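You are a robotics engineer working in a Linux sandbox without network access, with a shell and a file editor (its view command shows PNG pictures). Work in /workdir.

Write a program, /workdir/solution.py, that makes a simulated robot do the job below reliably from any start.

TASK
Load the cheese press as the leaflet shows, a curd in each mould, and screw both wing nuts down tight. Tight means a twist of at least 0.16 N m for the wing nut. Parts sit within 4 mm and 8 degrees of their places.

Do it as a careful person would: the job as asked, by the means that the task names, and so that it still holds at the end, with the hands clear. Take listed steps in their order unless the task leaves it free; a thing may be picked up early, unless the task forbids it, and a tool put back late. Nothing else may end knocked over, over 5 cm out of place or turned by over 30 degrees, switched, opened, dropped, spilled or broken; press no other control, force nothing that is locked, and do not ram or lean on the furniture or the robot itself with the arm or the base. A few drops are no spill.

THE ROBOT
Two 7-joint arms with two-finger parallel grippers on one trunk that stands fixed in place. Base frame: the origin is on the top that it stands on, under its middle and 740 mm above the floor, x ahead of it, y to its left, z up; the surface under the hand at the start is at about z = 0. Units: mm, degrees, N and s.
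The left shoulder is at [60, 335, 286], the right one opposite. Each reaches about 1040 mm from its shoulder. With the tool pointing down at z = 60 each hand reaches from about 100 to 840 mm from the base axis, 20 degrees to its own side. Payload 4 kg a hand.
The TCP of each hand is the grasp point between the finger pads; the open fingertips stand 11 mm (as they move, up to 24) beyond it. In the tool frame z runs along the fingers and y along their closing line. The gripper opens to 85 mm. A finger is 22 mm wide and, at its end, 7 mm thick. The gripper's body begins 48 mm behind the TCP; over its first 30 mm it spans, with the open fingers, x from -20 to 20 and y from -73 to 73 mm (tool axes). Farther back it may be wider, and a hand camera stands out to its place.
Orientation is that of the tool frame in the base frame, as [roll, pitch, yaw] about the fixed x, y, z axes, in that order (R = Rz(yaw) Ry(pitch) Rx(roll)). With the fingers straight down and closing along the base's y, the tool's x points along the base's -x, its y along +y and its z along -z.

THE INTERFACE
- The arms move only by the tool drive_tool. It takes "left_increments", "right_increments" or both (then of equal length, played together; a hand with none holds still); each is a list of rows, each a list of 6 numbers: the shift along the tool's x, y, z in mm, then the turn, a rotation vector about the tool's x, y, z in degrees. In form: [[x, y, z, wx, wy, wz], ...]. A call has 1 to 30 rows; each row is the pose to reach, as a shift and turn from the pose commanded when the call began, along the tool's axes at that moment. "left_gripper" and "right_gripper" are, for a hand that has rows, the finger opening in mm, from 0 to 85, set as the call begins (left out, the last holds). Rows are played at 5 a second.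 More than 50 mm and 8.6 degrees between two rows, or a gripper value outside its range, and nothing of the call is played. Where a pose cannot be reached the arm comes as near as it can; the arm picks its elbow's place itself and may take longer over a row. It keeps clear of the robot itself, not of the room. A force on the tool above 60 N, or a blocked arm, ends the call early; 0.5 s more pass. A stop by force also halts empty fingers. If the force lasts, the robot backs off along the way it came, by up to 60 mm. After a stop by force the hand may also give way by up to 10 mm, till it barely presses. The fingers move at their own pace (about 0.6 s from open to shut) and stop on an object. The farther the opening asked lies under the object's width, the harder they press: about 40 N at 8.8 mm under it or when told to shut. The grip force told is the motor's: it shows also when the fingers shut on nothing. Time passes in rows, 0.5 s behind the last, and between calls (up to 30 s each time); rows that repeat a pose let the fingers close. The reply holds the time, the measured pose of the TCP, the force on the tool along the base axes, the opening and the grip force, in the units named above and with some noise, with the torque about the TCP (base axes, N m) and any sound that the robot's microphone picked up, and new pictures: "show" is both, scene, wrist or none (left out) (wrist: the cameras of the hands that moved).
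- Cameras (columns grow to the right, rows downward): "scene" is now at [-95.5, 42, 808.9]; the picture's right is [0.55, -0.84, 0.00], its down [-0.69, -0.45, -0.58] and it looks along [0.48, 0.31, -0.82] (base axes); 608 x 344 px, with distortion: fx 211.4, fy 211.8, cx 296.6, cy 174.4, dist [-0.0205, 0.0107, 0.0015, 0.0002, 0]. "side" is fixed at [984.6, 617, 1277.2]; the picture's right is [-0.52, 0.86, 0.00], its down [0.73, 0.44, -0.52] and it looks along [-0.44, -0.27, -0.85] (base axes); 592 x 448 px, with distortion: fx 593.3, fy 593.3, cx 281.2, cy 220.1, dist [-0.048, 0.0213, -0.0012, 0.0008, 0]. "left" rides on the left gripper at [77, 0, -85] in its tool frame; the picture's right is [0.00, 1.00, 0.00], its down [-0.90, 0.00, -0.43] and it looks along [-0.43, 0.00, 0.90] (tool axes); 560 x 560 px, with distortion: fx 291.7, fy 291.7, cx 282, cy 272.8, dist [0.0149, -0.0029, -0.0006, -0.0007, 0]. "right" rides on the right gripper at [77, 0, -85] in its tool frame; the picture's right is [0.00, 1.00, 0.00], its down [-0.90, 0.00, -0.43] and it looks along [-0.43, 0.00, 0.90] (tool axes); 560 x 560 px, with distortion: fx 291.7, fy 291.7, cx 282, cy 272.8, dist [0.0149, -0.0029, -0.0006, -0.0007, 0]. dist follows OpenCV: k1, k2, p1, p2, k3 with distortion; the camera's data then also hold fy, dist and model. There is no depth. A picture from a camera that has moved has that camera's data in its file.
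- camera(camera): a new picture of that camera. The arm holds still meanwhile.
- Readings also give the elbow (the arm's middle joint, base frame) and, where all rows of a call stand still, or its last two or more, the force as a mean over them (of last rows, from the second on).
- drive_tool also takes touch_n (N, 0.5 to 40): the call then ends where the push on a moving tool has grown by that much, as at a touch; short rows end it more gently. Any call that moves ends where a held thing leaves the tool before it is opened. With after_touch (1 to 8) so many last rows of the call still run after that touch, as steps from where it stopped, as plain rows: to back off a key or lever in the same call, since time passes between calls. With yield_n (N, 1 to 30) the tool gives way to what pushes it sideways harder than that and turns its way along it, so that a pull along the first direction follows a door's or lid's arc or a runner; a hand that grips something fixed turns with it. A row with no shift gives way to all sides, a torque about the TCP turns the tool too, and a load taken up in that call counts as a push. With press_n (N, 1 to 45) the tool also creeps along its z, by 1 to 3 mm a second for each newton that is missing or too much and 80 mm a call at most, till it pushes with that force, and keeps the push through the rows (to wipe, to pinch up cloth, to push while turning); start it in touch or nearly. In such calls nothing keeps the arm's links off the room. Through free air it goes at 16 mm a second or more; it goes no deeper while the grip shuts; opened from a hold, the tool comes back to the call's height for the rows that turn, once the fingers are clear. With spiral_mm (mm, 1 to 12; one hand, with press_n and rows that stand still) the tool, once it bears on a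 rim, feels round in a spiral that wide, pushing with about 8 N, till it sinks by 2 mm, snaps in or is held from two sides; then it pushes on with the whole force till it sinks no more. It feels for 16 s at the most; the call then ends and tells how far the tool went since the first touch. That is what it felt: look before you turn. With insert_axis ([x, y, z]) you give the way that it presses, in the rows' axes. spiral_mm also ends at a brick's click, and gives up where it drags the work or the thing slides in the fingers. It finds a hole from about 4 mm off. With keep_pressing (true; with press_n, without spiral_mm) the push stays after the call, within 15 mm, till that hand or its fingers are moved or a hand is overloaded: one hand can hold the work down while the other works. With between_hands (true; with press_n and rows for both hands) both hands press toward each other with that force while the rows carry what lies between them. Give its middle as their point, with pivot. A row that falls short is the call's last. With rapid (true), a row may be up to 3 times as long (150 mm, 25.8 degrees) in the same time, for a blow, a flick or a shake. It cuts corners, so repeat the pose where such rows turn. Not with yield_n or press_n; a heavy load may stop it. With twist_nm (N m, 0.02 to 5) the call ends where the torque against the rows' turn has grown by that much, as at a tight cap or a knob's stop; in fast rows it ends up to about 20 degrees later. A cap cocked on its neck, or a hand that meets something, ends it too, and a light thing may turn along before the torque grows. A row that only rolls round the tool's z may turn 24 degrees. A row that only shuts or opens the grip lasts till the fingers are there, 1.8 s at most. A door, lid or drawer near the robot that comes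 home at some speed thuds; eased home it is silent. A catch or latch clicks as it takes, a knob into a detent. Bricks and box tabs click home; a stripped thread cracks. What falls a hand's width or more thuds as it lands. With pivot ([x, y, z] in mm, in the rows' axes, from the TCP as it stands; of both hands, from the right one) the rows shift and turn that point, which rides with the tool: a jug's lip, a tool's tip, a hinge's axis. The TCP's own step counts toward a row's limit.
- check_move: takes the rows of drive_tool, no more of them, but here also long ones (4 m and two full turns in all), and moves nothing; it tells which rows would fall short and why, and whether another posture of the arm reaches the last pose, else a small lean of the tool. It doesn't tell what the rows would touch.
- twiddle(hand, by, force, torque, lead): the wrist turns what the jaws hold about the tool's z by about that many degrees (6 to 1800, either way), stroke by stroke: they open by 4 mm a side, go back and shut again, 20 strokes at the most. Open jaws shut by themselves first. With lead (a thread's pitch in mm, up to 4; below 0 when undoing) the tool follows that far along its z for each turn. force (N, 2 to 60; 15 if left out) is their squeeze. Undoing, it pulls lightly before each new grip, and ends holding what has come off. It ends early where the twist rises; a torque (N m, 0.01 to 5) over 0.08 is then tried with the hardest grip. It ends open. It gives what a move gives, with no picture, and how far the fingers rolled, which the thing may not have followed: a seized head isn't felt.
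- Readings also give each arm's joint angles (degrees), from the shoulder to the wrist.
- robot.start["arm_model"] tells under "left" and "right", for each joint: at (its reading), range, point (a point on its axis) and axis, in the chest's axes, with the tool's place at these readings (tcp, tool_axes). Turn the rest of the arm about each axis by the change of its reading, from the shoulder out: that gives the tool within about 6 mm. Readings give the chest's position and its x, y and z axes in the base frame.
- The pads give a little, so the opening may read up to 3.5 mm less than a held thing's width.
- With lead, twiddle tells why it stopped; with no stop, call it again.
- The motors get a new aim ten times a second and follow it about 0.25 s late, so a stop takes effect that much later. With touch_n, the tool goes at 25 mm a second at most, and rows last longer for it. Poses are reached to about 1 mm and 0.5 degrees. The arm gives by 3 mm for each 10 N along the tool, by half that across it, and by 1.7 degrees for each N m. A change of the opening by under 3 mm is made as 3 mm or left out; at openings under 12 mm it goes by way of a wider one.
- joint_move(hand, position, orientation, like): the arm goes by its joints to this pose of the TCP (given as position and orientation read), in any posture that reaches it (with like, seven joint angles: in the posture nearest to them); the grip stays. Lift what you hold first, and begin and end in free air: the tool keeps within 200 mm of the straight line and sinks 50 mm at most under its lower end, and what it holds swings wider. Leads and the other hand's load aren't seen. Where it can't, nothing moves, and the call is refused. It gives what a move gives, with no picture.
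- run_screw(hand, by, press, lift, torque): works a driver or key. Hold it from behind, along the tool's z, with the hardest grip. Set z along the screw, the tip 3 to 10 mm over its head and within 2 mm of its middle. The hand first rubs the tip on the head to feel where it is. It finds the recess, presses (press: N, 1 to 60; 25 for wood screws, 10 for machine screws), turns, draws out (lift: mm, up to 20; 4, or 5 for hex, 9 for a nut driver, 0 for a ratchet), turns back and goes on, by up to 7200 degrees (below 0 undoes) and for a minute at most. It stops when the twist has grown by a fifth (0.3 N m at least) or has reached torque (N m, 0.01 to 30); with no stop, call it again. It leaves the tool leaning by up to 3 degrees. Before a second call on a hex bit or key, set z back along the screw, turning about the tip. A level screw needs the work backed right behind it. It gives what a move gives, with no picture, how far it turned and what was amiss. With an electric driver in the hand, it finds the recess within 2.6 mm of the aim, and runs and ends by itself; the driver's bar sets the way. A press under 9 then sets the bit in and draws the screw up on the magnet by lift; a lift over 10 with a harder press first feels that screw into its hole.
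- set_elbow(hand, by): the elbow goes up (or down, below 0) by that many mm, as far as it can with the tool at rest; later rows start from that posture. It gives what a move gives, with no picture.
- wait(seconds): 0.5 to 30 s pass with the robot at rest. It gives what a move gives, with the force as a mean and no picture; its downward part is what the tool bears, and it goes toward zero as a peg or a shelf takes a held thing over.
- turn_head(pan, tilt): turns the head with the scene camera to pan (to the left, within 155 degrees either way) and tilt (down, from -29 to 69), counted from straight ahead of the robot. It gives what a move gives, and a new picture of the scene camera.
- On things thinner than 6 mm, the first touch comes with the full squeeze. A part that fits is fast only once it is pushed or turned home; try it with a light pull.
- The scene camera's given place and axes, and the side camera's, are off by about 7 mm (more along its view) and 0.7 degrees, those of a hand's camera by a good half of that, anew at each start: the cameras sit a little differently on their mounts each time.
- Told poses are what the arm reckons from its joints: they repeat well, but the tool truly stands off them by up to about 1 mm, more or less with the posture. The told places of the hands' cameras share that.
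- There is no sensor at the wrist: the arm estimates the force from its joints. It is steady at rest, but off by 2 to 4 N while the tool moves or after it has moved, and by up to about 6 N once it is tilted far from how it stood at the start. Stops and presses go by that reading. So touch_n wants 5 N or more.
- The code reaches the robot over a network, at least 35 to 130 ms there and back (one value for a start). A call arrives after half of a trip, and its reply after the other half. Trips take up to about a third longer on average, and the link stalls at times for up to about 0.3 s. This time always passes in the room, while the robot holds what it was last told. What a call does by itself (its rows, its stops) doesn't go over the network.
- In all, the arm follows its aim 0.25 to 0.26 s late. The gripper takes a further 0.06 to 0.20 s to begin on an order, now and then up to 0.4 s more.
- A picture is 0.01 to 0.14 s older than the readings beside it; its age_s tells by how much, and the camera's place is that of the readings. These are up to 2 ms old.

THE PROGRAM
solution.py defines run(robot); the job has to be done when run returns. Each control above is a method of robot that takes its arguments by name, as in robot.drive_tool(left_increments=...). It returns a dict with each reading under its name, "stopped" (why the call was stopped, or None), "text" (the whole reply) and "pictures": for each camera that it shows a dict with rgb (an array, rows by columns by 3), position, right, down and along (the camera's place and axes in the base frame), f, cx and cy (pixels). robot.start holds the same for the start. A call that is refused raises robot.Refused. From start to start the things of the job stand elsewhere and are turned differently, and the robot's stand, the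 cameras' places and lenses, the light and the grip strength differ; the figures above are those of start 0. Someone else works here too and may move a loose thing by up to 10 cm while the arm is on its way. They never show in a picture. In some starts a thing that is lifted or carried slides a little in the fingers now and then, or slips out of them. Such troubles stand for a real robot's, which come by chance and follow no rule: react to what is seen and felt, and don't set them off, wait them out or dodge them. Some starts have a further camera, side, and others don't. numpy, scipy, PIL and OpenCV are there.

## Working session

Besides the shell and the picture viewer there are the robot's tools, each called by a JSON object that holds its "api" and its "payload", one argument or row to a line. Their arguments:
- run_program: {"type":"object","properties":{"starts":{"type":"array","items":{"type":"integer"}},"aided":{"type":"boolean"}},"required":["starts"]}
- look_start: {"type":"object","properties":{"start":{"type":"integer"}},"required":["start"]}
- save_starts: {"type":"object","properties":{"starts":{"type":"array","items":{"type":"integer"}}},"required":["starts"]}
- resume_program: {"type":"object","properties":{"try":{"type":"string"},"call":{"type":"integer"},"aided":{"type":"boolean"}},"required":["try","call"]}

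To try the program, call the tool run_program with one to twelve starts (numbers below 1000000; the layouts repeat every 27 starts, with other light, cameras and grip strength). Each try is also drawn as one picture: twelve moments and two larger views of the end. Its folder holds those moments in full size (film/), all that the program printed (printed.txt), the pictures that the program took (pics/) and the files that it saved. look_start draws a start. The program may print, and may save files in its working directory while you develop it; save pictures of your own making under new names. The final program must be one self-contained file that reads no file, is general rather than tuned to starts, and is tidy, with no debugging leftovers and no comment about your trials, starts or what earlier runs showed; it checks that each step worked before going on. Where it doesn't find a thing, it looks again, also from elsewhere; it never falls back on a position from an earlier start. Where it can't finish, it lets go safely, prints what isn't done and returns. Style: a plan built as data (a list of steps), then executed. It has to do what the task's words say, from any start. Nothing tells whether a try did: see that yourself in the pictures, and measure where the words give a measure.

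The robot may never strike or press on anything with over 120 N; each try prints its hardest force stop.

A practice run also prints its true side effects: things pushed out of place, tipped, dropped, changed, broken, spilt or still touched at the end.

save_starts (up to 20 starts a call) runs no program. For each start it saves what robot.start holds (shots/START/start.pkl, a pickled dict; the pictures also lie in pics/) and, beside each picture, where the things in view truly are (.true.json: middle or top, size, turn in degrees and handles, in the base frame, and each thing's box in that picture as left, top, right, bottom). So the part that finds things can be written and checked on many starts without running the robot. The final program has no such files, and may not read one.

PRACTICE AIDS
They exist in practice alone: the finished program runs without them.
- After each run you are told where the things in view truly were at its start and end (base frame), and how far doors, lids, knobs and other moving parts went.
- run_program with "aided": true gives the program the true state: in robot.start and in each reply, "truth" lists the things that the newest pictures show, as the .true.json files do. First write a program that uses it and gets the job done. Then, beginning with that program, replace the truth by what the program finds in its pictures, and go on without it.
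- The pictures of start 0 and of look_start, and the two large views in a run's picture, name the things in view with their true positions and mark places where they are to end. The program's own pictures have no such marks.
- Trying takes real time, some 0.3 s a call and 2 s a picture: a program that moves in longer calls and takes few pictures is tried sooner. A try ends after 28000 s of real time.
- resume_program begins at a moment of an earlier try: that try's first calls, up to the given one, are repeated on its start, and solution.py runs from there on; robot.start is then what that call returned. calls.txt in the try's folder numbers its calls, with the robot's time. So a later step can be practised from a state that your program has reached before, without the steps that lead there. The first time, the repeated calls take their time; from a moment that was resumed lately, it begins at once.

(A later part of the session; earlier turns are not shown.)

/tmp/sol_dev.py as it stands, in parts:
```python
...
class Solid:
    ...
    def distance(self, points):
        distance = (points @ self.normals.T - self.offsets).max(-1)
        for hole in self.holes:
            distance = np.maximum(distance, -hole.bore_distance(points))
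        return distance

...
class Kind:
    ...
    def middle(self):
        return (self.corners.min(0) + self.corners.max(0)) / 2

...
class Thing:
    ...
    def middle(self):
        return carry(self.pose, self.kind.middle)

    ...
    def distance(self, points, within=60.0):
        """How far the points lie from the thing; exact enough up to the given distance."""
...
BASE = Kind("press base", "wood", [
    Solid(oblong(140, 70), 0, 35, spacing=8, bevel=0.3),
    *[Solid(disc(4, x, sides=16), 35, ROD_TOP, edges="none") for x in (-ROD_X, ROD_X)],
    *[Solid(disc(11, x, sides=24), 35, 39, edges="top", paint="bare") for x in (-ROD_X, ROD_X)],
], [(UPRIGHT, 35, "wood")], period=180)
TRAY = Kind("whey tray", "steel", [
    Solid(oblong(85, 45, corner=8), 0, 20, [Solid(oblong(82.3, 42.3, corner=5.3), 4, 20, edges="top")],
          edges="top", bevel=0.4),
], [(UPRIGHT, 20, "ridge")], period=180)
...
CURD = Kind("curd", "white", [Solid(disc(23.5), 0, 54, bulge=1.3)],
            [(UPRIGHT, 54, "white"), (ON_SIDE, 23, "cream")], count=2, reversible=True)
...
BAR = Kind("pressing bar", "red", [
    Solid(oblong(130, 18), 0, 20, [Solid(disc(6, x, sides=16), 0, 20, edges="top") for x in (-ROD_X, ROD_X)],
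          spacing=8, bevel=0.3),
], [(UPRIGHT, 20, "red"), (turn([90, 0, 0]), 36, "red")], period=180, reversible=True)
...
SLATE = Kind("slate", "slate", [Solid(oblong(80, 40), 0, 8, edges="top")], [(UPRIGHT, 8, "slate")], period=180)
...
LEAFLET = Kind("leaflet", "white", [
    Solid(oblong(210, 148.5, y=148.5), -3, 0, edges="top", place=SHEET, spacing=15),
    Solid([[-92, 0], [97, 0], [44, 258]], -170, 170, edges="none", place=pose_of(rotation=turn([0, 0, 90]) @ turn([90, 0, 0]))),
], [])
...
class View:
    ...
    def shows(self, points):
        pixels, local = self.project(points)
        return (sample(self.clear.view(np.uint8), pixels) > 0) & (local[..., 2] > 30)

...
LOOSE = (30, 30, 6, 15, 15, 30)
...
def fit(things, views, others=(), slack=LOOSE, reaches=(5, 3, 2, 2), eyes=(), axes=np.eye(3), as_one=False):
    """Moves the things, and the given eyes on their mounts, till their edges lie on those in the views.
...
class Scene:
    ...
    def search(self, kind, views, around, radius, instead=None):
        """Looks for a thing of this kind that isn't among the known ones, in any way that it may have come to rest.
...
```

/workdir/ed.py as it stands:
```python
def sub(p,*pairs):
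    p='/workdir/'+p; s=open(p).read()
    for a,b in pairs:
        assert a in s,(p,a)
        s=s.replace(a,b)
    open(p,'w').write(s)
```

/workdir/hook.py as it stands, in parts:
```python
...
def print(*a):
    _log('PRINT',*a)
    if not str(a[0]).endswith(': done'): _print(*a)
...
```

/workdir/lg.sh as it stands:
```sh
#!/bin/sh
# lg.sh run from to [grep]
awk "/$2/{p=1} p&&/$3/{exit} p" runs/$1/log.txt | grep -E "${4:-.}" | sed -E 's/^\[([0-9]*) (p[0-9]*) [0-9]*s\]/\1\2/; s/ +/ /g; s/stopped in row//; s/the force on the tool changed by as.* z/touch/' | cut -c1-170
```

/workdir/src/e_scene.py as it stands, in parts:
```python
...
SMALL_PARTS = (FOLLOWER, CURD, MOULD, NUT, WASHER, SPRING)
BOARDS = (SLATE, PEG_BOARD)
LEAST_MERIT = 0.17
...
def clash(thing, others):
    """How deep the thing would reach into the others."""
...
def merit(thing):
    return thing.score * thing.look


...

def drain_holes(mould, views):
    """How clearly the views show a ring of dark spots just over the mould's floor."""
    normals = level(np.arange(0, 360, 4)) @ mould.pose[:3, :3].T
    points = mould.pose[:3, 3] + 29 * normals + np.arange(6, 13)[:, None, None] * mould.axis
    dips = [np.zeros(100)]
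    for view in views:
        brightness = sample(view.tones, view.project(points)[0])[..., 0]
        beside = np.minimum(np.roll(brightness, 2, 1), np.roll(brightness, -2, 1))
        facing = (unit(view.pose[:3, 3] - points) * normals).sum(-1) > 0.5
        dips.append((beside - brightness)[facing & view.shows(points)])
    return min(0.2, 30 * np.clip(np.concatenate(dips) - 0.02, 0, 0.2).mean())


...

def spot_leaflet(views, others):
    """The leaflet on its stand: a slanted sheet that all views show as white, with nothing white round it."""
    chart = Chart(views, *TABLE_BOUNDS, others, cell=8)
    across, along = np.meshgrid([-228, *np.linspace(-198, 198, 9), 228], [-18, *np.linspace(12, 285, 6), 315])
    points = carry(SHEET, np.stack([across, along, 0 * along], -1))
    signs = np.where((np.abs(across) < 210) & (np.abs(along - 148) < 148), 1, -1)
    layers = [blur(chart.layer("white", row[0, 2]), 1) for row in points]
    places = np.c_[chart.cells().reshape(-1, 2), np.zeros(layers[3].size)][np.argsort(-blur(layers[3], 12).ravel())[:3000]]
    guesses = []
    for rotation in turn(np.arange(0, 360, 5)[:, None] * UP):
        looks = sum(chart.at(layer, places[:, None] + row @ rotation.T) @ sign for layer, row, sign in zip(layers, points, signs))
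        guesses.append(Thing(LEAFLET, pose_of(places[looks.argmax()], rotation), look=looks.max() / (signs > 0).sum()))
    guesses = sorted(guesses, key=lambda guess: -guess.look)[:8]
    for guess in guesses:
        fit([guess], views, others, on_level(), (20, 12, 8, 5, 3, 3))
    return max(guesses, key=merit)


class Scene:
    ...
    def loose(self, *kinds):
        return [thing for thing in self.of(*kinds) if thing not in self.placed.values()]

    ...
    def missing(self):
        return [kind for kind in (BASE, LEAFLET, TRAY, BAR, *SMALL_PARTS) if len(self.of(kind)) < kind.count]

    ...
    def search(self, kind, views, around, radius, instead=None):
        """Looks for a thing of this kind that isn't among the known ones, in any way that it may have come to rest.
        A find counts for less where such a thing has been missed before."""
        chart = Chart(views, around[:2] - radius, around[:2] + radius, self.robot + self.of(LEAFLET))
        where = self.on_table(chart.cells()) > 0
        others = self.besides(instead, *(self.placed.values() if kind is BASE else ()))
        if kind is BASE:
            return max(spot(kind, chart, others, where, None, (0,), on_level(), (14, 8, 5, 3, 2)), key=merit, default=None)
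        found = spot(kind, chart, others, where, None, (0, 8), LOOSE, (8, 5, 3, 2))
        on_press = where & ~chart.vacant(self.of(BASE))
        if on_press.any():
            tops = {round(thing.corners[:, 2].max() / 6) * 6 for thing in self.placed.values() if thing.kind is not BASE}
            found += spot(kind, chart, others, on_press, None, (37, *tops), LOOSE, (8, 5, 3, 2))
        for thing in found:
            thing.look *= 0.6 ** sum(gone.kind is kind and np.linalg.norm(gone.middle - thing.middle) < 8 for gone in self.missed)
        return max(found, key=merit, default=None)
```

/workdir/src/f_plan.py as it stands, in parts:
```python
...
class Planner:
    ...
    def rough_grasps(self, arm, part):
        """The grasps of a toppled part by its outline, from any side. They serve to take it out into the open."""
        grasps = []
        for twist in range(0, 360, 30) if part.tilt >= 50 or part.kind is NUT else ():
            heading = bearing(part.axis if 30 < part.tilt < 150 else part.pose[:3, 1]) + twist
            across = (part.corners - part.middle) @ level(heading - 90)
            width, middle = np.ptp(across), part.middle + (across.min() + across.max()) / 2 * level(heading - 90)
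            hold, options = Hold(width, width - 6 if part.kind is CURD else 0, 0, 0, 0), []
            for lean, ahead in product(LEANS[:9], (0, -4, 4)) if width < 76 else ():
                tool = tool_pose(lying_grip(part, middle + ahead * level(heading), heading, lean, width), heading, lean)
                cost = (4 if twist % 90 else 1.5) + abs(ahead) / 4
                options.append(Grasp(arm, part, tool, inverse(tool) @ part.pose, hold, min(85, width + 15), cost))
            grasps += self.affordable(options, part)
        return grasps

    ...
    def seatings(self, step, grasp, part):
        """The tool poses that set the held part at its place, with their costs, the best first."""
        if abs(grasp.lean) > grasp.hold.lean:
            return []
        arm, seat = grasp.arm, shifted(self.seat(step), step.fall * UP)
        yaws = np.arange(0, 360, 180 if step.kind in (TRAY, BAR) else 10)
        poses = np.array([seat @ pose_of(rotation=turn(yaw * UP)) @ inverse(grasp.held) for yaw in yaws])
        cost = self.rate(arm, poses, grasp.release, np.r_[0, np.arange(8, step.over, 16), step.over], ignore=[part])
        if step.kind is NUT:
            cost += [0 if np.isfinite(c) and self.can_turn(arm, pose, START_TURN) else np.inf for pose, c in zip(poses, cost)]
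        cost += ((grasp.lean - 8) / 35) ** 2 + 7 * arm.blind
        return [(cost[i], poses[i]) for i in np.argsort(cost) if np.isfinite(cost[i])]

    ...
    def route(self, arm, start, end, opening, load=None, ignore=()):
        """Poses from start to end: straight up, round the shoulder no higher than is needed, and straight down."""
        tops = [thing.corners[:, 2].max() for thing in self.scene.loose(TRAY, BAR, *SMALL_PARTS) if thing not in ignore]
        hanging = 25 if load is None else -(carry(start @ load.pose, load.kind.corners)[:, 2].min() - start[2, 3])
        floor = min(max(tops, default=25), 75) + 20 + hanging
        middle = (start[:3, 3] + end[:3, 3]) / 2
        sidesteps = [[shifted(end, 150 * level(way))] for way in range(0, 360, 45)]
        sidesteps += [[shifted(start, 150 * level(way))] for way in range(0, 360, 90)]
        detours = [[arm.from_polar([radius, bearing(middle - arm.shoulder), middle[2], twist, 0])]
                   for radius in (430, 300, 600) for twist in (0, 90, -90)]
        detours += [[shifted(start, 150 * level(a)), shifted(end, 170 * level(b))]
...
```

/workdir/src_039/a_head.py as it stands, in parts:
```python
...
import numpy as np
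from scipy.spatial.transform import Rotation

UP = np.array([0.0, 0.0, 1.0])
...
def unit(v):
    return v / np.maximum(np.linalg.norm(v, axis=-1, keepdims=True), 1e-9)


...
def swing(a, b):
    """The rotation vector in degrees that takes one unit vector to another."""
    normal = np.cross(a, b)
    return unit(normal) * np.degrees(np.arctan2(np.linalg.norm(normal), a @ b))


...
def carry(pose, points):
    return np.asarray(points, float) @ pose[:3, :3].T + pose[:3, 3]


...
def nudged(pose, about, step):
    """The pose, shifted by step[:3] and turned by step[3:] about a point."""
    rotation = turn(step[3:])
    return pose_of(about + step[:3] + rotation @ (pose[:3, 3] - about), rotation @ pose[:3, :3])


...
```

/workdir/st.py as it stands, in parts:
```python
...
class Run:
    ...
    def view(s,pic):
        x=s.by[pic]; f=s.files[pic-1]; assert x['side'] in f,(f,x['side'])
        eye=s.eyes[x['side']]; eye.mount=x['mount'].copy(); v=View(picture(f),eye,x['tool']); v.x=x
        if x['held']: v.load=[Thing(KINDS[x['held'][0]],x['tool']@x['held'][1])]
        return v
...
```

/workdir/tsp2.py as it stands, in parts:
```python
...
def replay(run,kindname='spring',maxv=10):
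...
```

{"api": "run_program", "payload": {
  "starts": [98,125,130,115],
  "aided": true
}}

```text
start 98: the program ran to its end; ended at 233 s after 190 calls; force stops 0; side effects: none; picture: runs/043_start98/film.png
truly, at the start (base frame, mm): cheese press base middle [367.0, -173.0, 109.0], turned -79.0 degrees; whey tray middle [184.0, 127.0, 10.0], turned -130.0 degrees; pressing bar middle [324.0, -533.0, 10.0], turned -82.0 degrees; cheese mould middle [426.0, 290.0, 35.0], turned -143.0 degrees; fresh curd middle [399.0, 87.0, 27.0], turned 26.0 degrees; cheese follower middle [201.0, -69.0, 22.0], turned -71.0 degrees; coil spring middle [228.0, -332.0, 20.0], turned 136.0 degrees; thick washer middle [545.0, -153.0, 4.0], turned 160.0 degrees; cheese mould middle [461.0, 183.0, 35.0], turned -166.0 degrees; fresh curd middle [628.0, 103.0, 27.0], turned -66.0 degrees; cheese follower middle [571.0, -227.0, 22.0], turned -171.0 degrees; coil spring middle [203.0, -175.0, 20.0], turned -40.0 degrees; thick washer middle [459.0, -468.0, 4.0], turned 134.0 degrees; wing nut middle [468.0, -642.0, 10.0], turned 70.0 degrees; wing nut middle [153.0, -305.0, 10.0], turned -66.0 degrees; peg board middle [392.0, -474.0, 12.0], turned -86.0 degrees
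truly, at the end (base frame, mm): cheese press base middle [367.0, -173.0, 109.0], turned -79.0 degrees; whey tray middle [184.0, 127.0, 10.0], turned -130.0 degrees; pressing bar middle [324.0, -533.0, 10.0], turned -82.0 degrees; cheese mould middle [426.0, 290.0, 35.0], turned -143.0 degrees; fresh curd middle [402.0, 87.0, 27.0], turned 27.0 degrees; cheese follower middle [201.0, -69.0, 22.0], turned -71.0 degrees; coil spring middle [228.0, -332.0, 20.0], turned 136.0 degrees; thick washer middle [545.0, -153.0, 4.0], turned 160.0 degrees; cheese mould middle [461.0, 183.0, 35.0], turned -166.0 degrees; fresh curd middle [631.0, 103.0, 27.0], turned -63.0 degrees; cheese follower middle [571.0, -227.0, 22.0], turned -171.0 degrees; coil spring middle [203.0, -175.0, 20.0], turned -40.0 degrees; thick washer middle [459.0, -468.0, 4.0], turned 134.0 degrees; wing nut middle [468.0, -642.0, 10.0], turned 70.0 degrees; wing nut middle [153.0, -305.0, 10.0], turned -66.0 degrees; slate board middle [563.0, 146.0, 4.0], turned -90.0 degrees

start 125: the program ran to its end; ended at 202 s after 155 calls; force stops 0; side effects: none; picture: runs/043_start125/film.png
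truly, at the start (base frame, mm): cheese press base middle [367.0, -173.0, 109.0], turned -79.0 degrees; whey tray middle [184.0, 127.0, 10.0], turned -130.0 degrees; pressing bar middle [324.0, -533.0, 10.0], turned -82.0 degrees; cheese mould middle [426.0, 290.0, 35.0], turned -143.0 degrees; fresh curd middle [399.0, 87.0, 27.0], turned 26.0 degrees; cheese follower middle [201.0, -69.0, 22.0], turned -71.0 degrees; coil spring middle [228.0, -332.0, 20.0], turned 136.0 degrees; thick washer middle [545.0, -153.0, 4.0], turned 160.0 degrees; cheese mould middle [461.0, 183.0, 35.0], turned -166.0 degrees; fresh curd middle [628.0, 103.0, 27.0], turned -66.0 degrees; cheese follower middle [571.0, -227.0, 22.0], turned -171.0 degrees; coil spring middle [203.0, -175.0, 20.0], turned -40.0 degrees; thick washer middle [459.0, -468.0, 4.0], turned 134.0 degrees; wing nut middle [468.0, -642.0, 10.0], turned 70.0 degrees; wing nut middle [153.0, -305.0, 10.0], turned -66.0 degrees; slate board middle [563.0, 146.0, 4.0], turned -90.0 degrees
truly, at the end (base frame, mm): cheese press base middle [367.0, -173.0, 109.0], turned -79.0 degrees; whey tray middle [184.0, 127.0, 10.0], turned -130.0 degrees; pressing bar middle [324.0, -533.0, 10.0], turned -82.0 degrees; cheese mould middle [426.0, 290.0, 35.0], turned -143.0 degrees; fresh curd middle [403.0, 86.0, 27.0], turned 27.0 degrees; cheese follower middle [201.0, -69.0, 22.0], turned -71.0 degrees; coil spring middle [228.0, -332.0, 20.0], turned 136.0 degrees; thick washer middle [545.0, -153.0, 4.0], turned 160.0 degrees; cheese mould middle [461.0, 183.0, 35.0], turned -166.0 degrees; fresh curd middle [631.0, 103.0, 27.0], turned -63.0 degrees; cheese follower middle [571.0, -227.0, 22.0], turned -171.0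 degrees; coil spring middle [203.0, -175.0, 20.0], turned -40.0 degrees; thick washer middle [459.0, -468.0, 4.0], turned 134.0 degrees; wing nut middle [468.0, -642.0, 10.0], turned 70.0 degrees; wing nut middle [153.0, -305.0, 10.0], turned -66.0 degrees; slate board middle [563.0, 146.0, 4.0], turned -90.0 degrees

start 130: the program ran to its end; ended at 233 s after 185 calls; force stops 0; side effects: none; picture: runs/043_start130/film.png
truly, at the start (base frame, mm): cheese press base middle [248.0, -103.0, 109.0], turned -83.0 degrees; whey tray middle [212.0, 154.0, 10.0], turned -168.0 degrees; pressing bar middle [324.0, -476.0, 10.0], turned 99.0 degrees; cheese mould middle [237.0, 276.0, 35.0], turned 148.0 degrees; fresh curd middle [478.0, 322.0, 27.0], turned -73.0 degrees; cheese follower middle [489.0, 55.0, 22.0], turned -165.0 degrees; coil spring middle [413.0, -163.0, 20.0], turned 122.0 degrees; thick washer middle [413.0, -396.0, 12.0], turned 148.0 degrees; cheese mould middle [364.0, 352.0, 35.0], turned 84.0 degrees; fresh curd middle [580.0, 136.0, 27.0], turned -60.0 degrees; cheese follower middle [412.0, -11.0, 22.0], turned 68.0 degrees; coil spring middle [509.0, -571.0, 20.0], turned 86.0 degrees; thick washer middle [366.0, -284.0, 4.0], turned 71.0 degrees; wing nut middle [488.0, -229.0, 10.0], turned -111.0 degrees; wing nut middle [210.0, -341.0, 10.0], turned 54.0 degrees; slate board middle [438.0, 184.0, 4.0], turned -79.0 degrees
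truly, at the end (base frame, mm): cheese press base middle [248.0, -103.0, 109.0], turned -83.0 degrees; whey tray middle [212.0, 154.0, 10.0], turned -168.0 degrees; pressing bar middle [324.0, -476.0, 10.0], turned 99.0 degrees; cheese mould middle [237.0, 276.0, 35.0], turned 148.0 degrees; fresh curd middle [480.0, 322.0, 27.0], turned -78.0 degrees; cheese follower middle [489.0, 55.0, 22.0], turned -165.0 degrees; coil spring middle [413.0, -163.0, 20.0], turned 122.0 degrees; thick washer middle [413.0, -396.0, 12.0], turned 148.0 degrees; cheese mould middle [364.0, 352.0, 35.0], turned 84.0 degrees; fresh curd middle [582.0, 136.0, 27.0], turned -63.0 degrees; cheese follower middle [412.0, -11.0, 22.0], turned 68.0 degrees; coil spring middle [509.0, -571.0, 20.0], turned 86.0 degrees; thick washer middle [366.0, -284.0, 4.0], turned 71.0 degrees; wing nut middle [488.0, -229.0, 10.0], turned -111.0 degrees; wing nut middle [210.0, -341.0, 10.0], turned 54.0 degrees; slate board middle [438.0, 184.0, 4.0], turned -79.0 degrees

start 115: the program ran to its end; ended at 238 s after 181 calls; force stops 0; side effects: none; picture: runs/043_start115/film.png
truly, at the start (base frame, mm): cheese press base middle [552.0, -160.0, 109.0], turned -164.0 degrees; whey tray middle [182.0, -161.0, 10.0], turned 64.0 degrees; pressing bar middle [804.0, -233.0, 10.0], turned 74.0 degrees; cheese mould middle [86.0, 144.0, 35.0], turned 148.0 degrees; fresh curd middle [377.0, 29.0, 27.0], turned 106.0 degrees; cheese follower middle [366.0, 276.0, 22.0], turned 116.0 degrees; coil spring middle [554.0, 119.0, 20.0], turned -32.0 degrees; thick washer middle [885.0, 83.0, 4.0], turned 2.0 degrees; cheese mould middle [219.0, 43.0, 35.0], turned -128.0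 degrees; fresh curd middle [275.0, 330.0, 27.0], turned 164.0 degrees; cheese follower middle [472.0, 64.0, 22.0], turned 85.0 degrees; coil spring middle [521.0, 197.0, 20.0], turned 83.0 degrees; thick washer middle [619.0, 25.0, 4.0], turned -51.0 degrees; wing nut middle [771.0, 127.0, 10.0], turned -19.0 degrees; wing nut middle [781.0, 70.0, 10.0], turned 1.0 degrees; leaflet middle [789.0, 263.0, 133.0], turned -1.0 degrees
truly, at the end (base frame, mm): cheese press base middle [552.0, -160.0, 109.0], turned -164.0 degrees; whey tray middle [182.0, -161.0, 10.0], turned 64.0 degrees; pressing bar middle [804.0, -233.0, 10.0], turned 74.0 degrees; cheese mould middle [86.0, 144.0, 35.0], turned 148.0 degrees; fresh curd middle [378.0, 28.0, 27.0], turned 99.0 degrees; cheese follower middle [366.0, 276.0, 22.0], turned 116.0 degrees; coil spring middle [554.0, 119.0, 20.0], turned -32.0 degrees; thick washer middle [885.0, 83.0, 4.0], turned 2.0 degrees; cheese mould middle [219.0, 43.0, 35.0], turned -128.0 degrees; fresh curd middle [277.0, 330.0, 27.0], turned 168.0 degrees; cheese follower middle [472.0, 64.0, 22.0], turned 85.0 degrees; coil spring middle [521.0, 197.0, 20.0], turned 83.0 degrees; thick washer middle [619.0, 25.0, 4.0], turned -51.0 degrees; wing nut middle [771.0, 127.0, 10.0], turned -19.0 degrees; wing nut middle [781.0, 70.0, 10.0], turned 1.0 degrees; slate board middle [231.0, 146.0, 4.0], turned -2.0 degrees
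```

```bash
cd /workdir; cat > gl2.py <<'E'
import glob,sys,numpy as np
for r in sorted(glob.glob(f'runs/{sys.argv[1]}*/log.txt')):
    for l in open(r):
        if '] C ' not in l: continue
        a=l.split('] C ')[1].split()
        if a[0]=='new': print('\n'+r[14:-8],*a[1:],end=': '); continue
        tag=''.join(x for x in a if '/' not in x); a=[x for x in a if '/' in x]
        v=np.array([[float(x) for x in s.strip('!').split('/')] for s in a])
        if '!' in l or np.ptp(v[:,0])>.75 or np.ptp(v[:,1])>2.2: print(tag+'<'+' '.join(a)+'>',end=' ')
        else: print(f"{tag}{v[-1,0]:.1f}/{v[:,1].mean():.1f}",end=' ')
E
python gl2.py 043
```

```text
115 0 left: 43.3/2.6 <43.7/2.7! 43.7/2.9 43.7/2.8 43.7/3.0> 43.3/2.8 <43.7/2.7! 43.7/2.2 43.7/2.5 43.7/2.9> 43.3/2.9 <43.7/3.4! 43.3/2.8 43.3/3.1 43.3/3.3> 43.3/2.9 <43.3/3.3! 43.3/3.2 43.3/3.3 43.3/3.0> 42.2/3.7 43.7/2.1 43.3/2.3 40.7/5.1 43.3/2.3 43.3/2.5 
115 1 right: OPEN43.3/7.8 43.3/3.1 <42.9/2.1! 42.9/1.7! 42.9/1.7 42.9/1.2 42.9/1.5> 43.3/1.4 OPEN43.3/1.0 42.9/1.8 43.3/1.1 OPEN40.3/4.4 42.9/1.5 43.3/1.1 OPEN46.7/0.0 42.9/1.5 42.9/1.3 OPEN44.5/0.0 
125 0 left: 43.2/2.8 <43.2/2.8! 43.2/2.9 43.2/2.6 43.2/2.8> 42.8/2.5 <43.2/2.8! 43.2/2.5 43.2/2.2 43.2/2.7> 42.8/2.6 <43.2/2.4! 43.2/2.1 43.2/2.0 43.2/2.6> 42.8/2.6 <43.2/2.9! 43.2/2.2 43.2/2.4 43.2/2.9> 42.8/2.4 43.6/2.2 43.2/2.3 <43.6/0.7! 43.6/0.6 43.6/1.0 43.6/1.5> 41.5/2.4 42.8/1.4 
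125 1 left: OPEN42.4/0.1 <43.6/2.8 43.2/2.5! 43.2/1.9 43.2/2.7 43.2/2.6> OPEN41.5/0.9 OPEN42.4/11.1 43.2/2.7 OPEN45.1/0.0 42.8/1.1 OPEN36.4/13.7 42.8/1.1 OPEN36.8/15.2 42.8/1.0 OPEN42.8/1.0 OPEN37.2/17.3 OPEN42.8/0.9 
130 0 left: 43.2/2.7 43.2/2.8 43.5/2.6 43.5/2.5 43.2/3.0 <43.5/2.2! 43.5/2.0 43.5/2.1 43.5/2.4> 43.5/2.6 43.5/2.7 43.2/2.8 <43.5/2.4! 43.5/3.0 43.5/2.3 43.5/2.4> 43.5/2.6 43.2/2.6 43.2/2.6 <43.5/2.4! 43.5/2.3 43.5/2.3 43.5/1.9> 
130 1 left: 43.5/2.7 43.2/2.3 OPEN42.0/8.1 43.5/1.9 43.2/2.2 43.2/2.5 <43.5/2.0 43.5/2.4! 43.2/2.4 43.2/1.4 43.2/2.6> 43.2/2.5 <42.0/6.8 43.5/2.4! 43.5/1.8 43.5/2.4 43.5/2.4> 43.2/2.3 OPEN43.2/11.4 OPEN42.5/9.5 43.2/2.2 43.2/2.1 
98 0 left: 43.2/2.5 <44.4/0.5! 42.0/2.0 42.0/1.9 42.0/2.3> 42.0/1.8 42.0/1.8 42.0/1.7 42.0/1.9 42.0/1.6 42.0/1.3 42.0/1.6 42.9/1.5 42.9/1.1 42.0/1.8 42.0/1.3 42.0/1.4 
98 1 left: 43.2/2.8 42.0/3.8 42.9/3.2 43.2/2.5 OPEN43.5/0.5 OPEN42.9/0.9 42.0/1.9 42.3/1.8 42.9/1.6 41.5/2.6 42.9/1.5 42.3/1.5 42.9/1.5 <42.3/4.2 42.0/2.5 42.0/1.9 42.0/1.9 42.0/2.3> 
```

```bash
cd /workdir; ./lg.sh 041_start132 "fit the bar" END | grep -v "=====" | cut -c1-150 | head -75
```

```text
486p85 plan right [ 71.5 -439.7 10. ] tilt 0 hl [-14.5 -35. ] [ 187.2 -616.6 27.9] hl [-50.5 -35. ] 7.08
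493p86 refine pressing bar 0.78 [-0.2 -0.1 0. ] tilt 0.00 err [0.3 0.2 0. ] ttilt 0 dyaw 0.4
495p87 refine pressing bar 0.79 [-0.2 -0. 0. ] tilt 0.00 err [0.1 0.1 0. ] ttilt 0 dyaw 0.4
504p87 picked w 35.90 F 34.30 strain 12.27
507p87 plan right [ 140.6 -560.9 10. ] tilt 0 hl [-50.6 -11.7] final hl [ 86.9 -12. ] 1.65
510p88 refine pressing bar 0.80 [ 0.3 -0.6 0. ] tilt 0.00 err [-0.1 -0.4 0. ] ttilt 0 dyaw -0.4
512p89 refine pressing bar 0.77 [-0.4 0.4 0. ] tilt 0.00 err [-0.5 0. 0. ] ttilt 0 dyaw -0.4
521p89 picked w 35.90 F 34.40 strain 18.05
524p89 stop  5 (right hand): the held thing left the tool; the comma z [350.1, 95.1]
524p89 PRINT fit the bar:  5 (right hand): the held thing left the tool; the commanded pose is now the measured one
538p92 search pressing bar 3 160 (array([ 151.5, -556.2, 18.6]), 90, np.float64(0.84), 0.83, 'err [ 0.5 -0.2 0.6] ttilt 90 dyaw -0.2')
538p92 plan right [ 151.5 -556.2 18.2] tilt 90 hl [-56.2 -24. ] [274.9 87.6 35.5] hl [-26.2 -24. ] 13.86
542p93 refine pressing bar 0.77 [-0.3 0.5 0. ] tilt 90.00 err [0.2 0.3 0.2] ttilt 90 dyaw -0.2
544p94 refine pressing bar 0.72 [-1.3 1.8 0. ] tilt 90.00 err [-0.9 2.2 0.2] ttilt 90 dyaw -0.1
549p94 picked w 19.90 F 38.60 strain 24.20
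556p94 stop  7 (right hand): touch [350.0, 40.1]
557p94 stop  3 (right hand): touch [350.0, 40.1]
557p94 lower {} 4.59 F [-0.7, 1.0, 0.5]
559p94 plan left [270.4 89.9 22.7] tilt 90 hl [-26.1 -12. ] [422.5 268.8 35.3] hl [-26.1 -12. ] 13.59
567p95 refine pressing bar 0.67 [ 0.5 -0.2 -4.1] tilt 90.00 err [-0.1 0.6 0.6] ttilt 90 dyaw -0.1
569p96 refine pressing bar 0.66 [-0.5 0.5 -0. ] tilt 90.00 err [-0.7 0.9 0.6] ttilt 90 dyaw -0.1
578p96 picked w 19.90 F 38.50 strain 8.50
582p96 stop  7 (left hand): touch [39.5, 349.7]
583p96 stop  3 (left hand): touch [39.4, 349.7]
583p96 lower {} 4.08 F [-1.0, -0.6, 1.4]
585p96 plan left [419.6 270. 22.7] tilt 90 hl [-25.9 -12. ] [512.5 268.8 35.3] hl [-25.9 -12. ] 13.59
588p97 refine pressing bar 0.75 [ 0.2 -0.1 -4.1] tilt 90.00 err [-0.2 0.9 0.6] ttilt 90 dyaw 0.2
590p98 refine pressing bar 0.73 [-1. 0.4 0. ] tilt 90.00 err [-1.1 1.5 0.6] ttilt 90 dyaw 0.2
594p98 picked w 19.90 F 38.70 strain 3.40
600p98 plan left [510.1 270.3 19.1] tilt 90 hl [-25.9 0. ] [420. 270. 33.6] hl [-145.9 0. ] 14.30
603p99 refine pressing bar 0.78 [ 0.9 -0.5 -0.5] tilt 90.00 err [0. 0.8 0.6] ttilt 90 dyaw 0.1
605p100 refine pressing bar 0.72 [-1.1 0.5 -0. ] tilt 90.00 err [-1.1 1.1 0.6] ttilt 90 dyaw 0.2
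608p100 picked w 19.90 F 39.10 strain 5.40
611p100 stop  11 (left hand): the held thing left the tool; the comma z [100.9, 349.7]
611p100 PRINT fit the bar:  11 (left hand): the held thing left the tool; the commanded pose is now the measured one
623p103 search pressing bar 3 160 (array([465.9, 268.2, 23.2]), 89, np.float64(0.86), 0.83, 'err [-1.1 0.2 1.2] ttilt 90 dyaw -0.3')
623p103 plan left [465.9 268.2 23.5] tilt 90 hl [-85.4 -12. ] [300.2 87.2 40.2] hl [-85.4 -12. ] 13.59
627p104 refine pressing bar 0.76 [0.4 0. 0. ] tilt 90.00 err [-0.7 0.2 1.5] ttilt 90 dyaw -0.4
629p105 refine pressing bar 0.81 [0. 0.9 0. ] tilt 90.00 err [-0.8 1.1 1.5] ttilt 90 dyaw -0.4
638p105 picked w 19.90 F 39.30 strain 14.20
643p105 stop  7 (left hand): touch [53.4, 349.8]
644p105 stop  3 (left hand): touch [53.2, 349.7]
644p105 lower {} 12.99 F [-2.2, -0.2, 3.4]
646p105 plan right [299.9 89.7 36.5] tilt 90 hl [94.9 0. ] [210. 120. 38.7] hl [94.9 0. ] 13.50
654p106 refine pressing bar 0.66 [ 1.4 -3.5 0. ] tilt 90.10 err [ 1.3 -2.7 0.5] ttilt 91 dyaw -0.5
656p107 refine pressing bar 0.76 [-4. 51.7 0. ] tilt 90.10 err [-2.8 48.9 0.5] ttilt 91 dyaw -0.3
656p107 PRINT fit the bar: it lies otherwise than was thought
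656p107 plan right [291.8 203.8 23.7] tilt 90 hl [94.5 0. ] [300. 120. 38.7] hl [94.5 0. ] 13.50
659p108 refine pressing bar 0.41 [-1.7 21.8 0. ] tilt 90.00 err [ -9.9 136.7 -12.3] ttilt 91 dyaw -0.5
659p108 PRINT fit the bar: the pressing bar is not where it was
672p111 search pressing bar 3 160 (array([301.4, 89. , 34.8]), 89, np.float64(0.71), np.float64(0.49), 'err [ 1.4 -0. -1.2] ttilt 91 dyaw -0.4')
688p116 search pressing bar 8 330 (array([301.4, 88.7, 36. ]), 90, np.float64(0.88), np.float64(0.68), 'err [ 1.4 -0.3 -0. ] ttilt 91 dyaw -0.3')
688p116 plan right [301.4 88.7 35.8] tilt 90 hl [94.7 0. ] [210. 120. 50.7] hl [94.7 0. ] 13.50
691p117 refine pressing bar 0.70 [-0. 0.1 0. ] tilt 90.00 err [ 1.4 -0.2 -0.2] ttilt 91 dyaw -0.4
693p118 refine pressing bar 0.64 [ 0.2 -3.2 0. ] tilt 90.00 err [ 1.8 -3.3 -0.2] ttilt 91 dyaw -0.4
701p118 picked w 19.90 F 38.80 strain 12.90
707p118 plan right [210.2 119.7 35.7] tilt 90 hl [94.9 0. ] [300. 90. 50.5] hl [94.9 0. ] 13.50
710p119 refine pressing bar 0.78 [ 0.3 -1.7 -0.1] tilt 90.00 err [ 0.4 -0.9 17.6] ttilt 90 dyaw 0.0
712p120 refine pressing bar 0.65 [ 1.2 -11. -0. ] tilt 90.00 err [ 1.6 -11.9 17.6] ttilt 90 dyaw 0.0
712p120 PRINT fit the bar: it lies otherwise than was thought
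712p120 plan right [211.4 107.8 35.6] tilt 90 hl [94.9 0. ] [300. 90. 50.5] hl [94.9 0. ] 13.50
715p121 refine pressing bar 0.81 [-4.1 46.8 -0. ] tilt 90.00 err [-2.7 35.6 17.6] ttilt 90 dyaw -0.0
715p121 PRINT fit the bar: it lies otherwise than was thought
715p121 PRINT Stopped: no way was found to fit the bar. Not done: fit the bar, fit the first spring, fit the second spring, fit the first washer, fit 
```

```bash
cd /workdir && awk '/^class Chart/{p=1} p' src/d_vision.py
```

```text
class Chart:
    """Several views, laid over each other as seen from straight above."""

    def __init__(self, views, low, high, hiders=(), cell=2.0):
        self.views, self.low, self.cell, self.layers = views, np.array(low, float), cell, {}
        self.size = tuple(int(n) for n in (np.array(high) - self.low) / cell)
        self.worths, self.painted = [view.worth(hiders) for view in views], {}

    def layer(self, paint, height):
        """How much the views agree on the paint at this height."""
        if (paint, height) not in self.layers:
            total = np.zeros(self.size[::-1] + (2,), np.float32)
            plane = np.array([[self.cell, 0, self.low[0]], [0, self.cell, self.low[1]], [0, 0, height], [0, 0, 1]])
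            if paint not in self.painted:
                self.painted = {paint: [np.dstack([(view.paint(paint) * worth + 0.5).astype(np.uint8), worth])
                                        for view, worth in zip(self.views, self.worths)]}
            for view, image in zip(self.views, self.painted[paint]):
                total += cv2.warpPerspective(image, view.lens @ inverse(view.pose)[:3] @ plane, self.size,
                                             flags=cv2.INTER_LINEAR | cv2.WARP_INVERSE_MAP)
            self.layers[paint, height] = total[..., 0] / (total[..., 1] + 75)
        return self.layers[paint, height]

    def cells(self):
        return self.low + self.cell * np.stack(np.meshgrid(*map(np.arange, self.size)), -1)

    def at(self, layer, points):
        return sample(layer, (np.asarray(points)[..., :2] - self.low) / self.cell)

    def vacant(self, things):
        """The cells that none of these things stands on."""
        taken = np.zeros(self.size[::-1], np.uint8)
        for thing in things:
            cv2.fillConvexPoly(taken, cv2.convexHull(((thing.corners[:, :2] - self.low) / self.cell).astype(np.int32)), 1)
        return taken == 0

    def table(self):
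        """The cells within the table's outline."""
        seen = cv2.morphologyEx((self.layer("table", 0) > 0.5).astype(np.uint8), cv2.MORPH_OPEN, np.ones((5, 5)))
        if not seen.any():
            return np.ones_like(seen, bool)
        _, labels, stats, _ = cv2.connectedComponentsWithStats(seen)
        outline = cv2.convexHull(cv2.findNonZero((labels == 1 + stats[1:, cv2.CC_STAT_AREA].argmax()).astype(np.uint8)))
        return cv2.fillConvexPoly(np.zeros_like(seen), outline, 1) > 0

    def inside_table(self):
        """How far each cell lies inside the table's outline."""
        table = self.table().astype(np.uint8)
        return self.cell * (cv2.distanceTransform(table, cv2.DIST_L2, 5) - cv2.distanceTransform(1 - table, cv2.DIST_L2, 5))

    def stencil(self, kind, pose, paint):
        """Positive where the thing shows its paint from above, negative around and in its holes."""
        fine = self.cell / 4
        half = 4 * int((kind.radius + 14) / self.cell)
        body = np.zeros((2 * half + 4, 2 * half + 4), np.uint8)

        def fill(solid, value):
            corners = carry(pose, solid.corners)[:, :2] / fine + half + 1.5
            cv2.fillConvexPoly(body, cv2.convexHull(np.round(corners * 8).astype(np.int32)), value, shift=3)

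        for solid in kind.solids:
            fill(solid, 1)
        around = cv2.distanceTransform(1 - body, cv2.DIST_L2, 3) * fine
        if pose[2, 2] > 0.9:
            for hole in (hole for solid in kind.solids for hole in solid.holes):
                fill(hole, 0)
        gap = cv2.distanceTransform(1 - body, cv2.DIST_L2, 3) * fine
        blank = (gap > 1.5) & (np.maximum(around, gap) < (5 if paint == "ridge" else 12))
        stencil = (body / body.sum() - blank / blank.sum()).astype(np.float32)
        return 16 * cv2.resize(stencil, None, fx=0.25, fy=0.25, interpolation=cv2.INTER_AREA)

    def guesses(self, kind, rest, support, count, where=None):
        """The likeliest places for a thing that lies in this way."""
        rotation, height, paint = rest
        layer = self.layer(paint, height + support)
        level_axis = abs(rotation[2, 2]) < 0.9
        span = 360 if level_axis else kind.period
        yaws = np.arange(0, span, min(15, (80 if paint == "ridge" else 160) * self.cell / kind.radius)) if span else [0.0]
        best, best_yaw = np.full(layer.shape, -1, np.float32), np.zeros(layer.shape, np.float32)
        for yaw in yaws:
            score = cv2.filter2D(layer, -1, self.stencil(kind, kind.resting(rotation, 0, 0, yaw), paint),
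                                 borderType=cv2.BORDER_CONSTANT)
            best_yaw[score > best] = yaw
            best = np.maximum(best, score)
        found = []
        if where is not None:
            best[~where] = -1
        for _ in range(count):
            _, score, _, (column, row) = cv2.minMaxLoc(best)
            if score > 0.1:
                x, y = self.low + self.cell * np.array([column, row])
                found.append(Thing(kind, kind.resting(rotation, x, y, best_yaw[row, column], support), look=score))
            cv2.circle(best, (column, row), int(min(kind.radius, 40) / self.cell), -1, -1)
        return found


def trace(thing, view, others, reach):
    """Looks for the thing's edges near where they should be. For each visible sample it returns the point,
    how its pixel moves across the edge per mm, the offset found in pixels, the edge's strength and its trust."""
    origin, rotation = view.pose[:3, 3], thing.pose[:3, :3]
    points, first, second = np.moveaxis(thing.kind.edges @ rotation.T, 1, 0)
    points = points + thing.pose[:3, 3]
    sight = unit(origin - points)
    facing = [(normal * sight).sum(1) for normal in (first, second)]
    outline = (facing[0] > 0) != (facing[1] > 0)
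    shading = (first - second) @ view.up
    crease = (np.minimum(*facing) > 0) & (np.abs(shading) > 0.5) & (np.abs((first * second).sum(1)) < 0.5)
    keep = np.flatnonzero((outline | crease) & view.shows(points))
    for other in [thing, *view.load, *others]:
        if len(keep):
            keep = keep[~other.hides(origin, points[keep])]
    if len(keep) < 6:
        return None
    points, first, second, outline, shading = (a[keep] for a in (points, first, second, outline, shading))
    inward = np.where(outline[:, None], -first - second, np.where(shading[:, None] > 0, -second, -first))
    across = unit(np.cross(np.cross(first, second), sight[keep]))
    across *= np.sign((across * inward).sum(1))[:, None]
    pixels, local = view.project(points)
    normal = across @ view.pose[:3, :2]
    rate = across * (view.lens[0, 0] / local[:, 2] / np.linalg.norm(normal, axis=1))[:, None]
    offsets = np.arange(-reach - 1.5, reach + 1.6, 0.5)
    profiles = sample(view.tones, pixels[:, None] + unit(normal)[:, None] * offsets[:, None])
    profiles[..., 0] = np.exp(profiles[..., 0])
    tone = np.where(outline[:, None], thing.kind.edge_tones[keep], TONES["steel"])
    profiles = (profiles * tone[:, None]).sum(-1)
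    slopes, offsets = profiles[:, 4:] - profiles[:, :-4], offsets[2:-2]
    before, middle, after = slopes[:, :-2], slopes[:, 1:-1], slopes[:, 2:]
    peaks = np.where((middle >= before) & (middle > after), np.clip(middle, 0, 0.6), 0)
    best = np.arange(len(keep)), (peaks * np.exp(-0.5 * (offsets[1:-1] / reach) ** 2)).argmax(1)
    bend = np.maximum(2 * middle[best] - before[best] - after[best], 1e-6)
    offset = offsets[1:-1][best[1]] + np.clip(0.25 * (after[best] - before[best]) / bend, -0.25, 0.25)
    underneath = np.minimum(first @ view.up, second @ view.up) < -0.8
    return points, rate, offset, np.clip((peaks[best] - 0.04) / 0.2, 0, 1), np.where(underneath, view.shadowed, 1)


FIXED = 0.001
LOOSE = (30, 30, 6, 15, 15, 30)


def on_level(shift=30.0, twist=30.0):
    """The slack of a thing that stays flat on its support."""
    return shift, shift, FIXED, FIXED, FIXED, twist


def fit(things, views, others=(), slack=LOOSE, reaches=(5, 3, 2, 2), eyes=(), axes=np.eye(3), as_one=False):
    """Moves the things, and the given eyes on their mounts, till their edges lie on those in the views.
    slack tells how far a thing may shift along and turn about the axes. Sets each thing's score."""
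    leaders = {thing: things[0] if as_one else thing for thing in things}
    blocks = {item: slice(6 * i, 6 * i + 6) for i, item in enumerate([*dict.fromkeys(leaders.values()), *eyes])}
    both = np.kron(np.eye(2), axes)
    stiffness = np.kron(np.eye(len(blocks)), both @ np.diag(np.array(slack, float) ** -2) @ both.T)
    moved = np.zeros(6 * len(blocks))
    for eye in eyes:
        stiffness[blocks[eye], blocks[eye]] = np.diag(eye.slack ** -2)
        moved[blocks[eye]] = np.r_[eye.mount[:3, 3], Rotation.from_matrix(eye.mount[:3, :3]).as_rotvec(degrees=True)]
    for reach in reaches:
        matrix, vector = stiffness.copy(), -stiffness @ moved
        pivots = {thing: leader.middle for thing, leader in leaders.items()}
        for thing, leader in leaders.items():
            hiders, agreed, thing.sight = [t for t in [*things, *others] if t is not thing], 0.0, 0.0
            for view in views:
                traced = trace(thing, view, hiders, reach)
                if traced is None:
                    continue
                points, rate, offset, strength, trust = traced
                rows = np.zeros((len(points), len(moved)))
                rows[:, blocks[leader]] = np.c_[rate, np.radians(np.cross(points - pivots[thing], rate))]
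                if view.eye in blocks:
                    lever = np.radians(np.cross(points - view.pose[:3, 3], rate))
                    rows[:, blocks[view.eye]] = -np.c_[rate @ view.pose[:3, :3], lever @ view.pose[:3, :3]]
                weight = strength * trust / (1 + (offset / (0.3 * reach)) ** 2) * min(1, 40 / trust.sum()) * 2
                matrix += rows.T @ (rows * weight[:, None])
                vector += rows.T @ (offset * weight)
                agreed += (strength * trust * np.clip(2.5 - 1.25 * np.abs(offset), 0, 1)).sum()
                thing.sight += trust.sum()
            thing.score = agreed / (thing.sight + 8)
        step = np.linalg.solve(matrix, vector)
        moved += step
        for thing, leader in leaders.items():
            thing.pose = nudged(thing.pose, pivots[thing], step[blocks[leader]])
        for eye in eyes:
            eye.mount = eye.mount @ pose_of(step[blocks[eye]][:3], turn(step[blocks[eye]][3:]))
```

```bash
cd /workdir && cat tsp2.py; cat ed.py; sed -n 1,11p st.py; sed -n 21,60p st.py
```

```text
from st import *
import re
# replay of recorded spring searches
def replay(run,kindname='spring',maxv=10):
    R=Run(run); kind=KINDS[kindname]; prev=None
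    for l in open(R.run+'/log.txt'):
        m=re.match(r'\[\d+ p(\d+) \d+s\]  search '+kindname+r' (\d+) (\d+)',l)
        if not m: continue
        p,n,rad=map(int,m.groups())
        if n>maxv: continue
        V=[R.view(q) for q in range(p-n+1,p+1)]; sc=R.scene(p)
        T={tuple(t['centre']) for q in range(p-n+1,p+1) for t in R.by[q]['truth'] if NAMES[t['name']] is kind and t['centre'][2]<150}
        v=V[0]; o,d=v.pose[:3,3],v.pose[:3,2]; around=o-d*o[2]/d[2]
        L=sc.loose(kind); inst=min(L,key=lambda t:np.linalg.norm(t.middle-around)) if len(sc.of(kind))==kind.count else None
        got=[]; sp=S.spot
        def spy(*a,**k): r=sp(*a,**k); got.extend(r); return r
        S.spot=spy; sc.search(kind,V,around,rad,inst); S.spot=sp
        print(run[9:],p,n,*[f"{'T' if any(np.linalg.norm(t.middle-c)<8 for c in T) else 'g'}{t.tilt:.0f}:{t.score:.2f}*{t.look:.2f}" for t in sorted(got,key=merit,reverse=True)],flush=True)
if __name__=='__main__':
    for r in sys.argv[1:]: replay(r)
def sub(p,*pairs):
    p='/workdir/'+p; s=open(p).read()
    for a,b in pairs:
        assert a in s,(p,a)
        s=s.replace(a,b)
    open(p,'w').write(s)
from dev import *
import pickle
KINDS={k.name:k for k in NAMES.values()}
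class Run:
    def __init__(s,run):
        s.run='runs/'+run if '/' not in run else run
        s.S=pickle.load(open(s.run+'/states.pkl','rb'))
        s.files=[f for f in sorted(glob.glob(s.run+'/pics/*.png'),key=lambda f:int(f.split('/')[-1].split('_')[0])) if not f.split('/')[-1].startswith('000')]
        s.eyes=new_eyes(); s.by={x['pic']:x for x in s.S}
        n=[x['pic'] for x in s.S if x['by'][0]=='round_of_views'][:26:2]
        for p in n: s.view(p)
            if n: sc.placed[n]=t
        sc.margin=np.full((500,375),100,np.float32)
        return sc
    def true(s,pic,thing):
        c=[t for t in s.by[pic]['truth'] if NAMES[t['name']] is thing.kind]
        return min(c,key=lambda t:np.linalg.norm(thing.middle-t['centre'])) if c else None
def overlay(v,things,others,centre,half,size=560,reach=3):
    uv,l=v.project(centre); sc=size/(2*half)
    im=cv2.resize(v.rgb[...,::-1].copy(),None,fx=sc,fy=sc,interpolation=cv2.INTER_CUBIC)
    for t in things:
        tr=trace(t,v,[o for o in [*things,*others] if o is not t],reach)
        if tr is None: continue
        for (u,w),o,s in zip(v.project(tr[0])[0],tr[2],tr[3]):
            c=(128,128,128) if s<.3 else (0,255,0) if abs(o)<.7 else (0,0,255) if o>0 else (255,0,0)
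            cv2.circle(im,(int(((u+.5)*sc-.5)*8),int(((w+.5)*sc-.5)*8)),10,c,-1,shift=3)
    return cv2.getRectSubPix(im,(size,size),tuple(map(float,(uv+.5)*sc-.5)))
def ortho(v,pose,z,xr,yr,s=6):
    X,Y=np.meshgrid(np.arange(xr[0],xr[1],1/s),np.arange(yr[1],yr[0],-1/s))
    im=sample(v.rgb,v.project(carry(pose,np.stack([X,Y,X*0+z],-1)))[0])[...,::-1].copy()
    for x in range(xr[0],xr[1],5):
        cv2.line(im,(int((x-xr[0])*s),0),(int((x-xr[0])*s),6),(0,255,255))
        if x%10==0: cv2.putText(im,str(x),(int((x-xr[0])*s)-8,18),0,.4,(0,255,255))
    for y in range(yr[0],yr[1],5):
        cv2.line(im,(0,int((yr[1]-y)*s)),(6,int((yr[1]-y)*s)),(0,255,255))
        if y%10==0: cv2.putText(im,str(y),(8,int((yr[1]-y)*s)+4),0,.4,(0,255,255))
    return im
```

```bash
cd /workdir && python - <<'E'
from ed import sub
sub('src/a_head.py',("from scipy.spatial.transform","from scipy.optimize import linprog\nfrom scipy.spatial.transform"))
sub('src/e_scene.py',("BOARDS = (SLATE","LONG_PARTS = (TRAY, BAR)\nBOARDS = (SLATE"),
("def drain_holes(",'''def propped(thing, others):
    """The thing as it would come to rest on the others if it were let down from above."""
    points, heights = carry(thing.pose, thing.kind.feelers), np.arange(0, 170, 2)
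    foot = np.r_[thing.middle[:2], points[:, 2].min()]
    columns = points[:, None] * [1, 1, 0] + (heights[:, None] + 1) * UP
    filled = np.any([other.distance(columns, 3.0) < 2 for other in others], axis=0)
    tops = np.where(filled[:, -1], 0, (filled * heights).max(1))
    *slope, height = linprog(UP, -((points - foot) * [1, 1, 0] + UP), -tops, bounds=(None, None)).x
    return replace(thing, pose=nudged(thing.pose, foot, np.r_[0, 0, height - foot[2], swing(UP, unit(UP - [*slope, 0]))]))


def drain_holes('''),
("def spot_leaflet(",'''def spot_askew(kind, chart, others, where):
    """Long things of this kind that lie across others, judged by their edges alone."""
    guesses = [guess for rest in kind.rests for support in range(0, 150, 14)
               for guess in chart.guesses(kind, rest, support, 3, where)]
    guesses = [propped(guess, others) for guess in sorted(guesses, key=lambda guess: -guess.look)[:16]]
    for guess in guesses:
        fit([guess], [view for view in chart.views if view.shows(guess.corners).any()], others, LOOSE, (16, 10, 6, 4, 3, 2))
        guess.look = guess.score
    return [guess for guess in guesses if merit(guess) > LEAST_MERIT and clash(guess, others) < 4.5]


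def spot_leaflet('''),
("""        for thing in found:
            thing.look *= 0.6""","""        if kind in LONG_PARTS and all(thing.score < 0.8 for thing in found):
            found += spot_askew(kind, chart, others, where)
        for thing in found:
            thing.look *= 0.6"""),
("(BASE, LEAFLET, TRAY, BAR, *SMALL_PARTS)","(BASE, LEAFLET, *LONG_PARTS, *SMALL_PARTS)"))
sub('src/f_plan.py',("in (TRAY, BAR)","in LONG_PARTS"),("loose(TRAY, BAR, ","loose(*LONG_PARTS, "),("41.7","42.5"),("width - 6 if part.kind is CURD","width - 5 if part.kind is CURD"))
E
./build.sh; grep -l "search whey tray\|search pressing bar" runs/*/log.txt | sed 's/runs.//; s/.log.txt//' | tr '\n' ' '; cat > tsp4.py <<'E'
from tsp2 import *
import time
for r in sys.argv[1:]:
    for k in('whey tray','pressing bar'):
        t=time.time(); replay(r,k)
E
time python tsp4.py 041_start128 041_start131 041_start132 2>&1 | cut -c1-200
```

```text
020_start10 021_start1 021_start4 022_start4 022_start41 022_start7 024_start44 024_start45 024_start53 032_start68 033_start60 033_start88 037_start83 038_start101 038_start114 039_start108 039_start109 039_start116 039_start48 039_start98 040_start118 040_start119 040_start120 040_start121 040_start123 040_start124 040_start125 041_start124 041_start126 041_start127 041_start128 041_start130 041_start131 041_start132 041_start134 128 29 3
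128 34 8
131 29 3 T0:0.91*0.46
131 34 3
131 39 8
132 92 3 T90:0.84*0.83
132 103 3 T89:0.87*0.84
132 111 3 g90:0.70*0.53
132 116 8 T89:0.86*0.68
real	1m20.139s
user	1m20.255s
sys	0m0.357s
```

```bash
cd /workdir && python - <<'E'
from ed import sub
sub('tsp2.py',("S.spot=spy; sc.search(kind,V,around,rad,inst); S.spot=sp","""sa=S.spot_askew
        def spy2(*a,**k): r=sa(*a,**k); got.extend(r); return r
        S.spot=spy; S.spot_askew=spy2; sc.search(kind,V,around,rad,inst); S.spot=sp; S.spot_askew=sa"""),("reverse=True)],flush","reverse=True)[:7]],flush"),("t['centre'][2]<150","t['centre'][2]<250"))
E
nproc; (for r in 041_start128 041_start131 041_start132 038_start101 040_start118 041_start130; do echo $r; done) | xargs -P 3 -n 1 python tsp4.py 2>&1 | cut -c1-200
```

```text
2
131 29 3 T0:0.91*0.46
132 92 3 T90:0.84*0.83
128 29 3 T22:0.88*0.88 T24:0.65*0.65 g31:0.65*0.65 g22:0.64*0.64 g32:0.60*0.60 g22:0.59*0.59 g22:0.57*0.57
132 103 3 T89:0.87*0.84
131 34 3 T9:0.92*0.92 T9:0.92*0.92 T9:0.92*0.92 T9:0.92*0.92 g10:0.55*0.55 g9:0.48*0.48 T14:0.46*0.46
131 39 8 T9:0.94*0.94 T9:0.94*0.94 T9:0.94*0.94 g9:0.48*0.48 g8:0.43*0.43
128 34 8 T22:0.91*0.91 T22:0.86*0.86 g22:0.51*0.51 T26:0.47*0.47
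118 93 2 T4:0.82*0.79
118 101 3 T6:0.81*0.84
132 111 3 T90:0.85*0.85 T90:0.85*0.85 T90:0.85*0.85 g89:0.63*0.63 g90:0.70*0.53 g90:0.60*0.60 g90:0.58*0.58
118 111 3 T5:0.81*0.84
130 28 3 T0:0.92*0.53
132 116 8 T89:0.86*0.68
101 53 3 T0:0.83*0.83 T1:0.51*0.51 g88:0.47*0.44
101 58 8 T0:0.85*0.85 g0:0.56*0.56 g1:0.50*0.50 g87:0.54*0.45 g0:0.48*0.48 T2:0.44*0.44
101 101 3 T0:0.75*0.75 T3:0.44*0.69 g1:0.51*0.51 g1:0.51*0.51 g1:0.51*0.51 g1:0.51*0.51 g2:0.44*0.44
101 106 8 g91:0.45*0.45 g87:0.43*0.43
```

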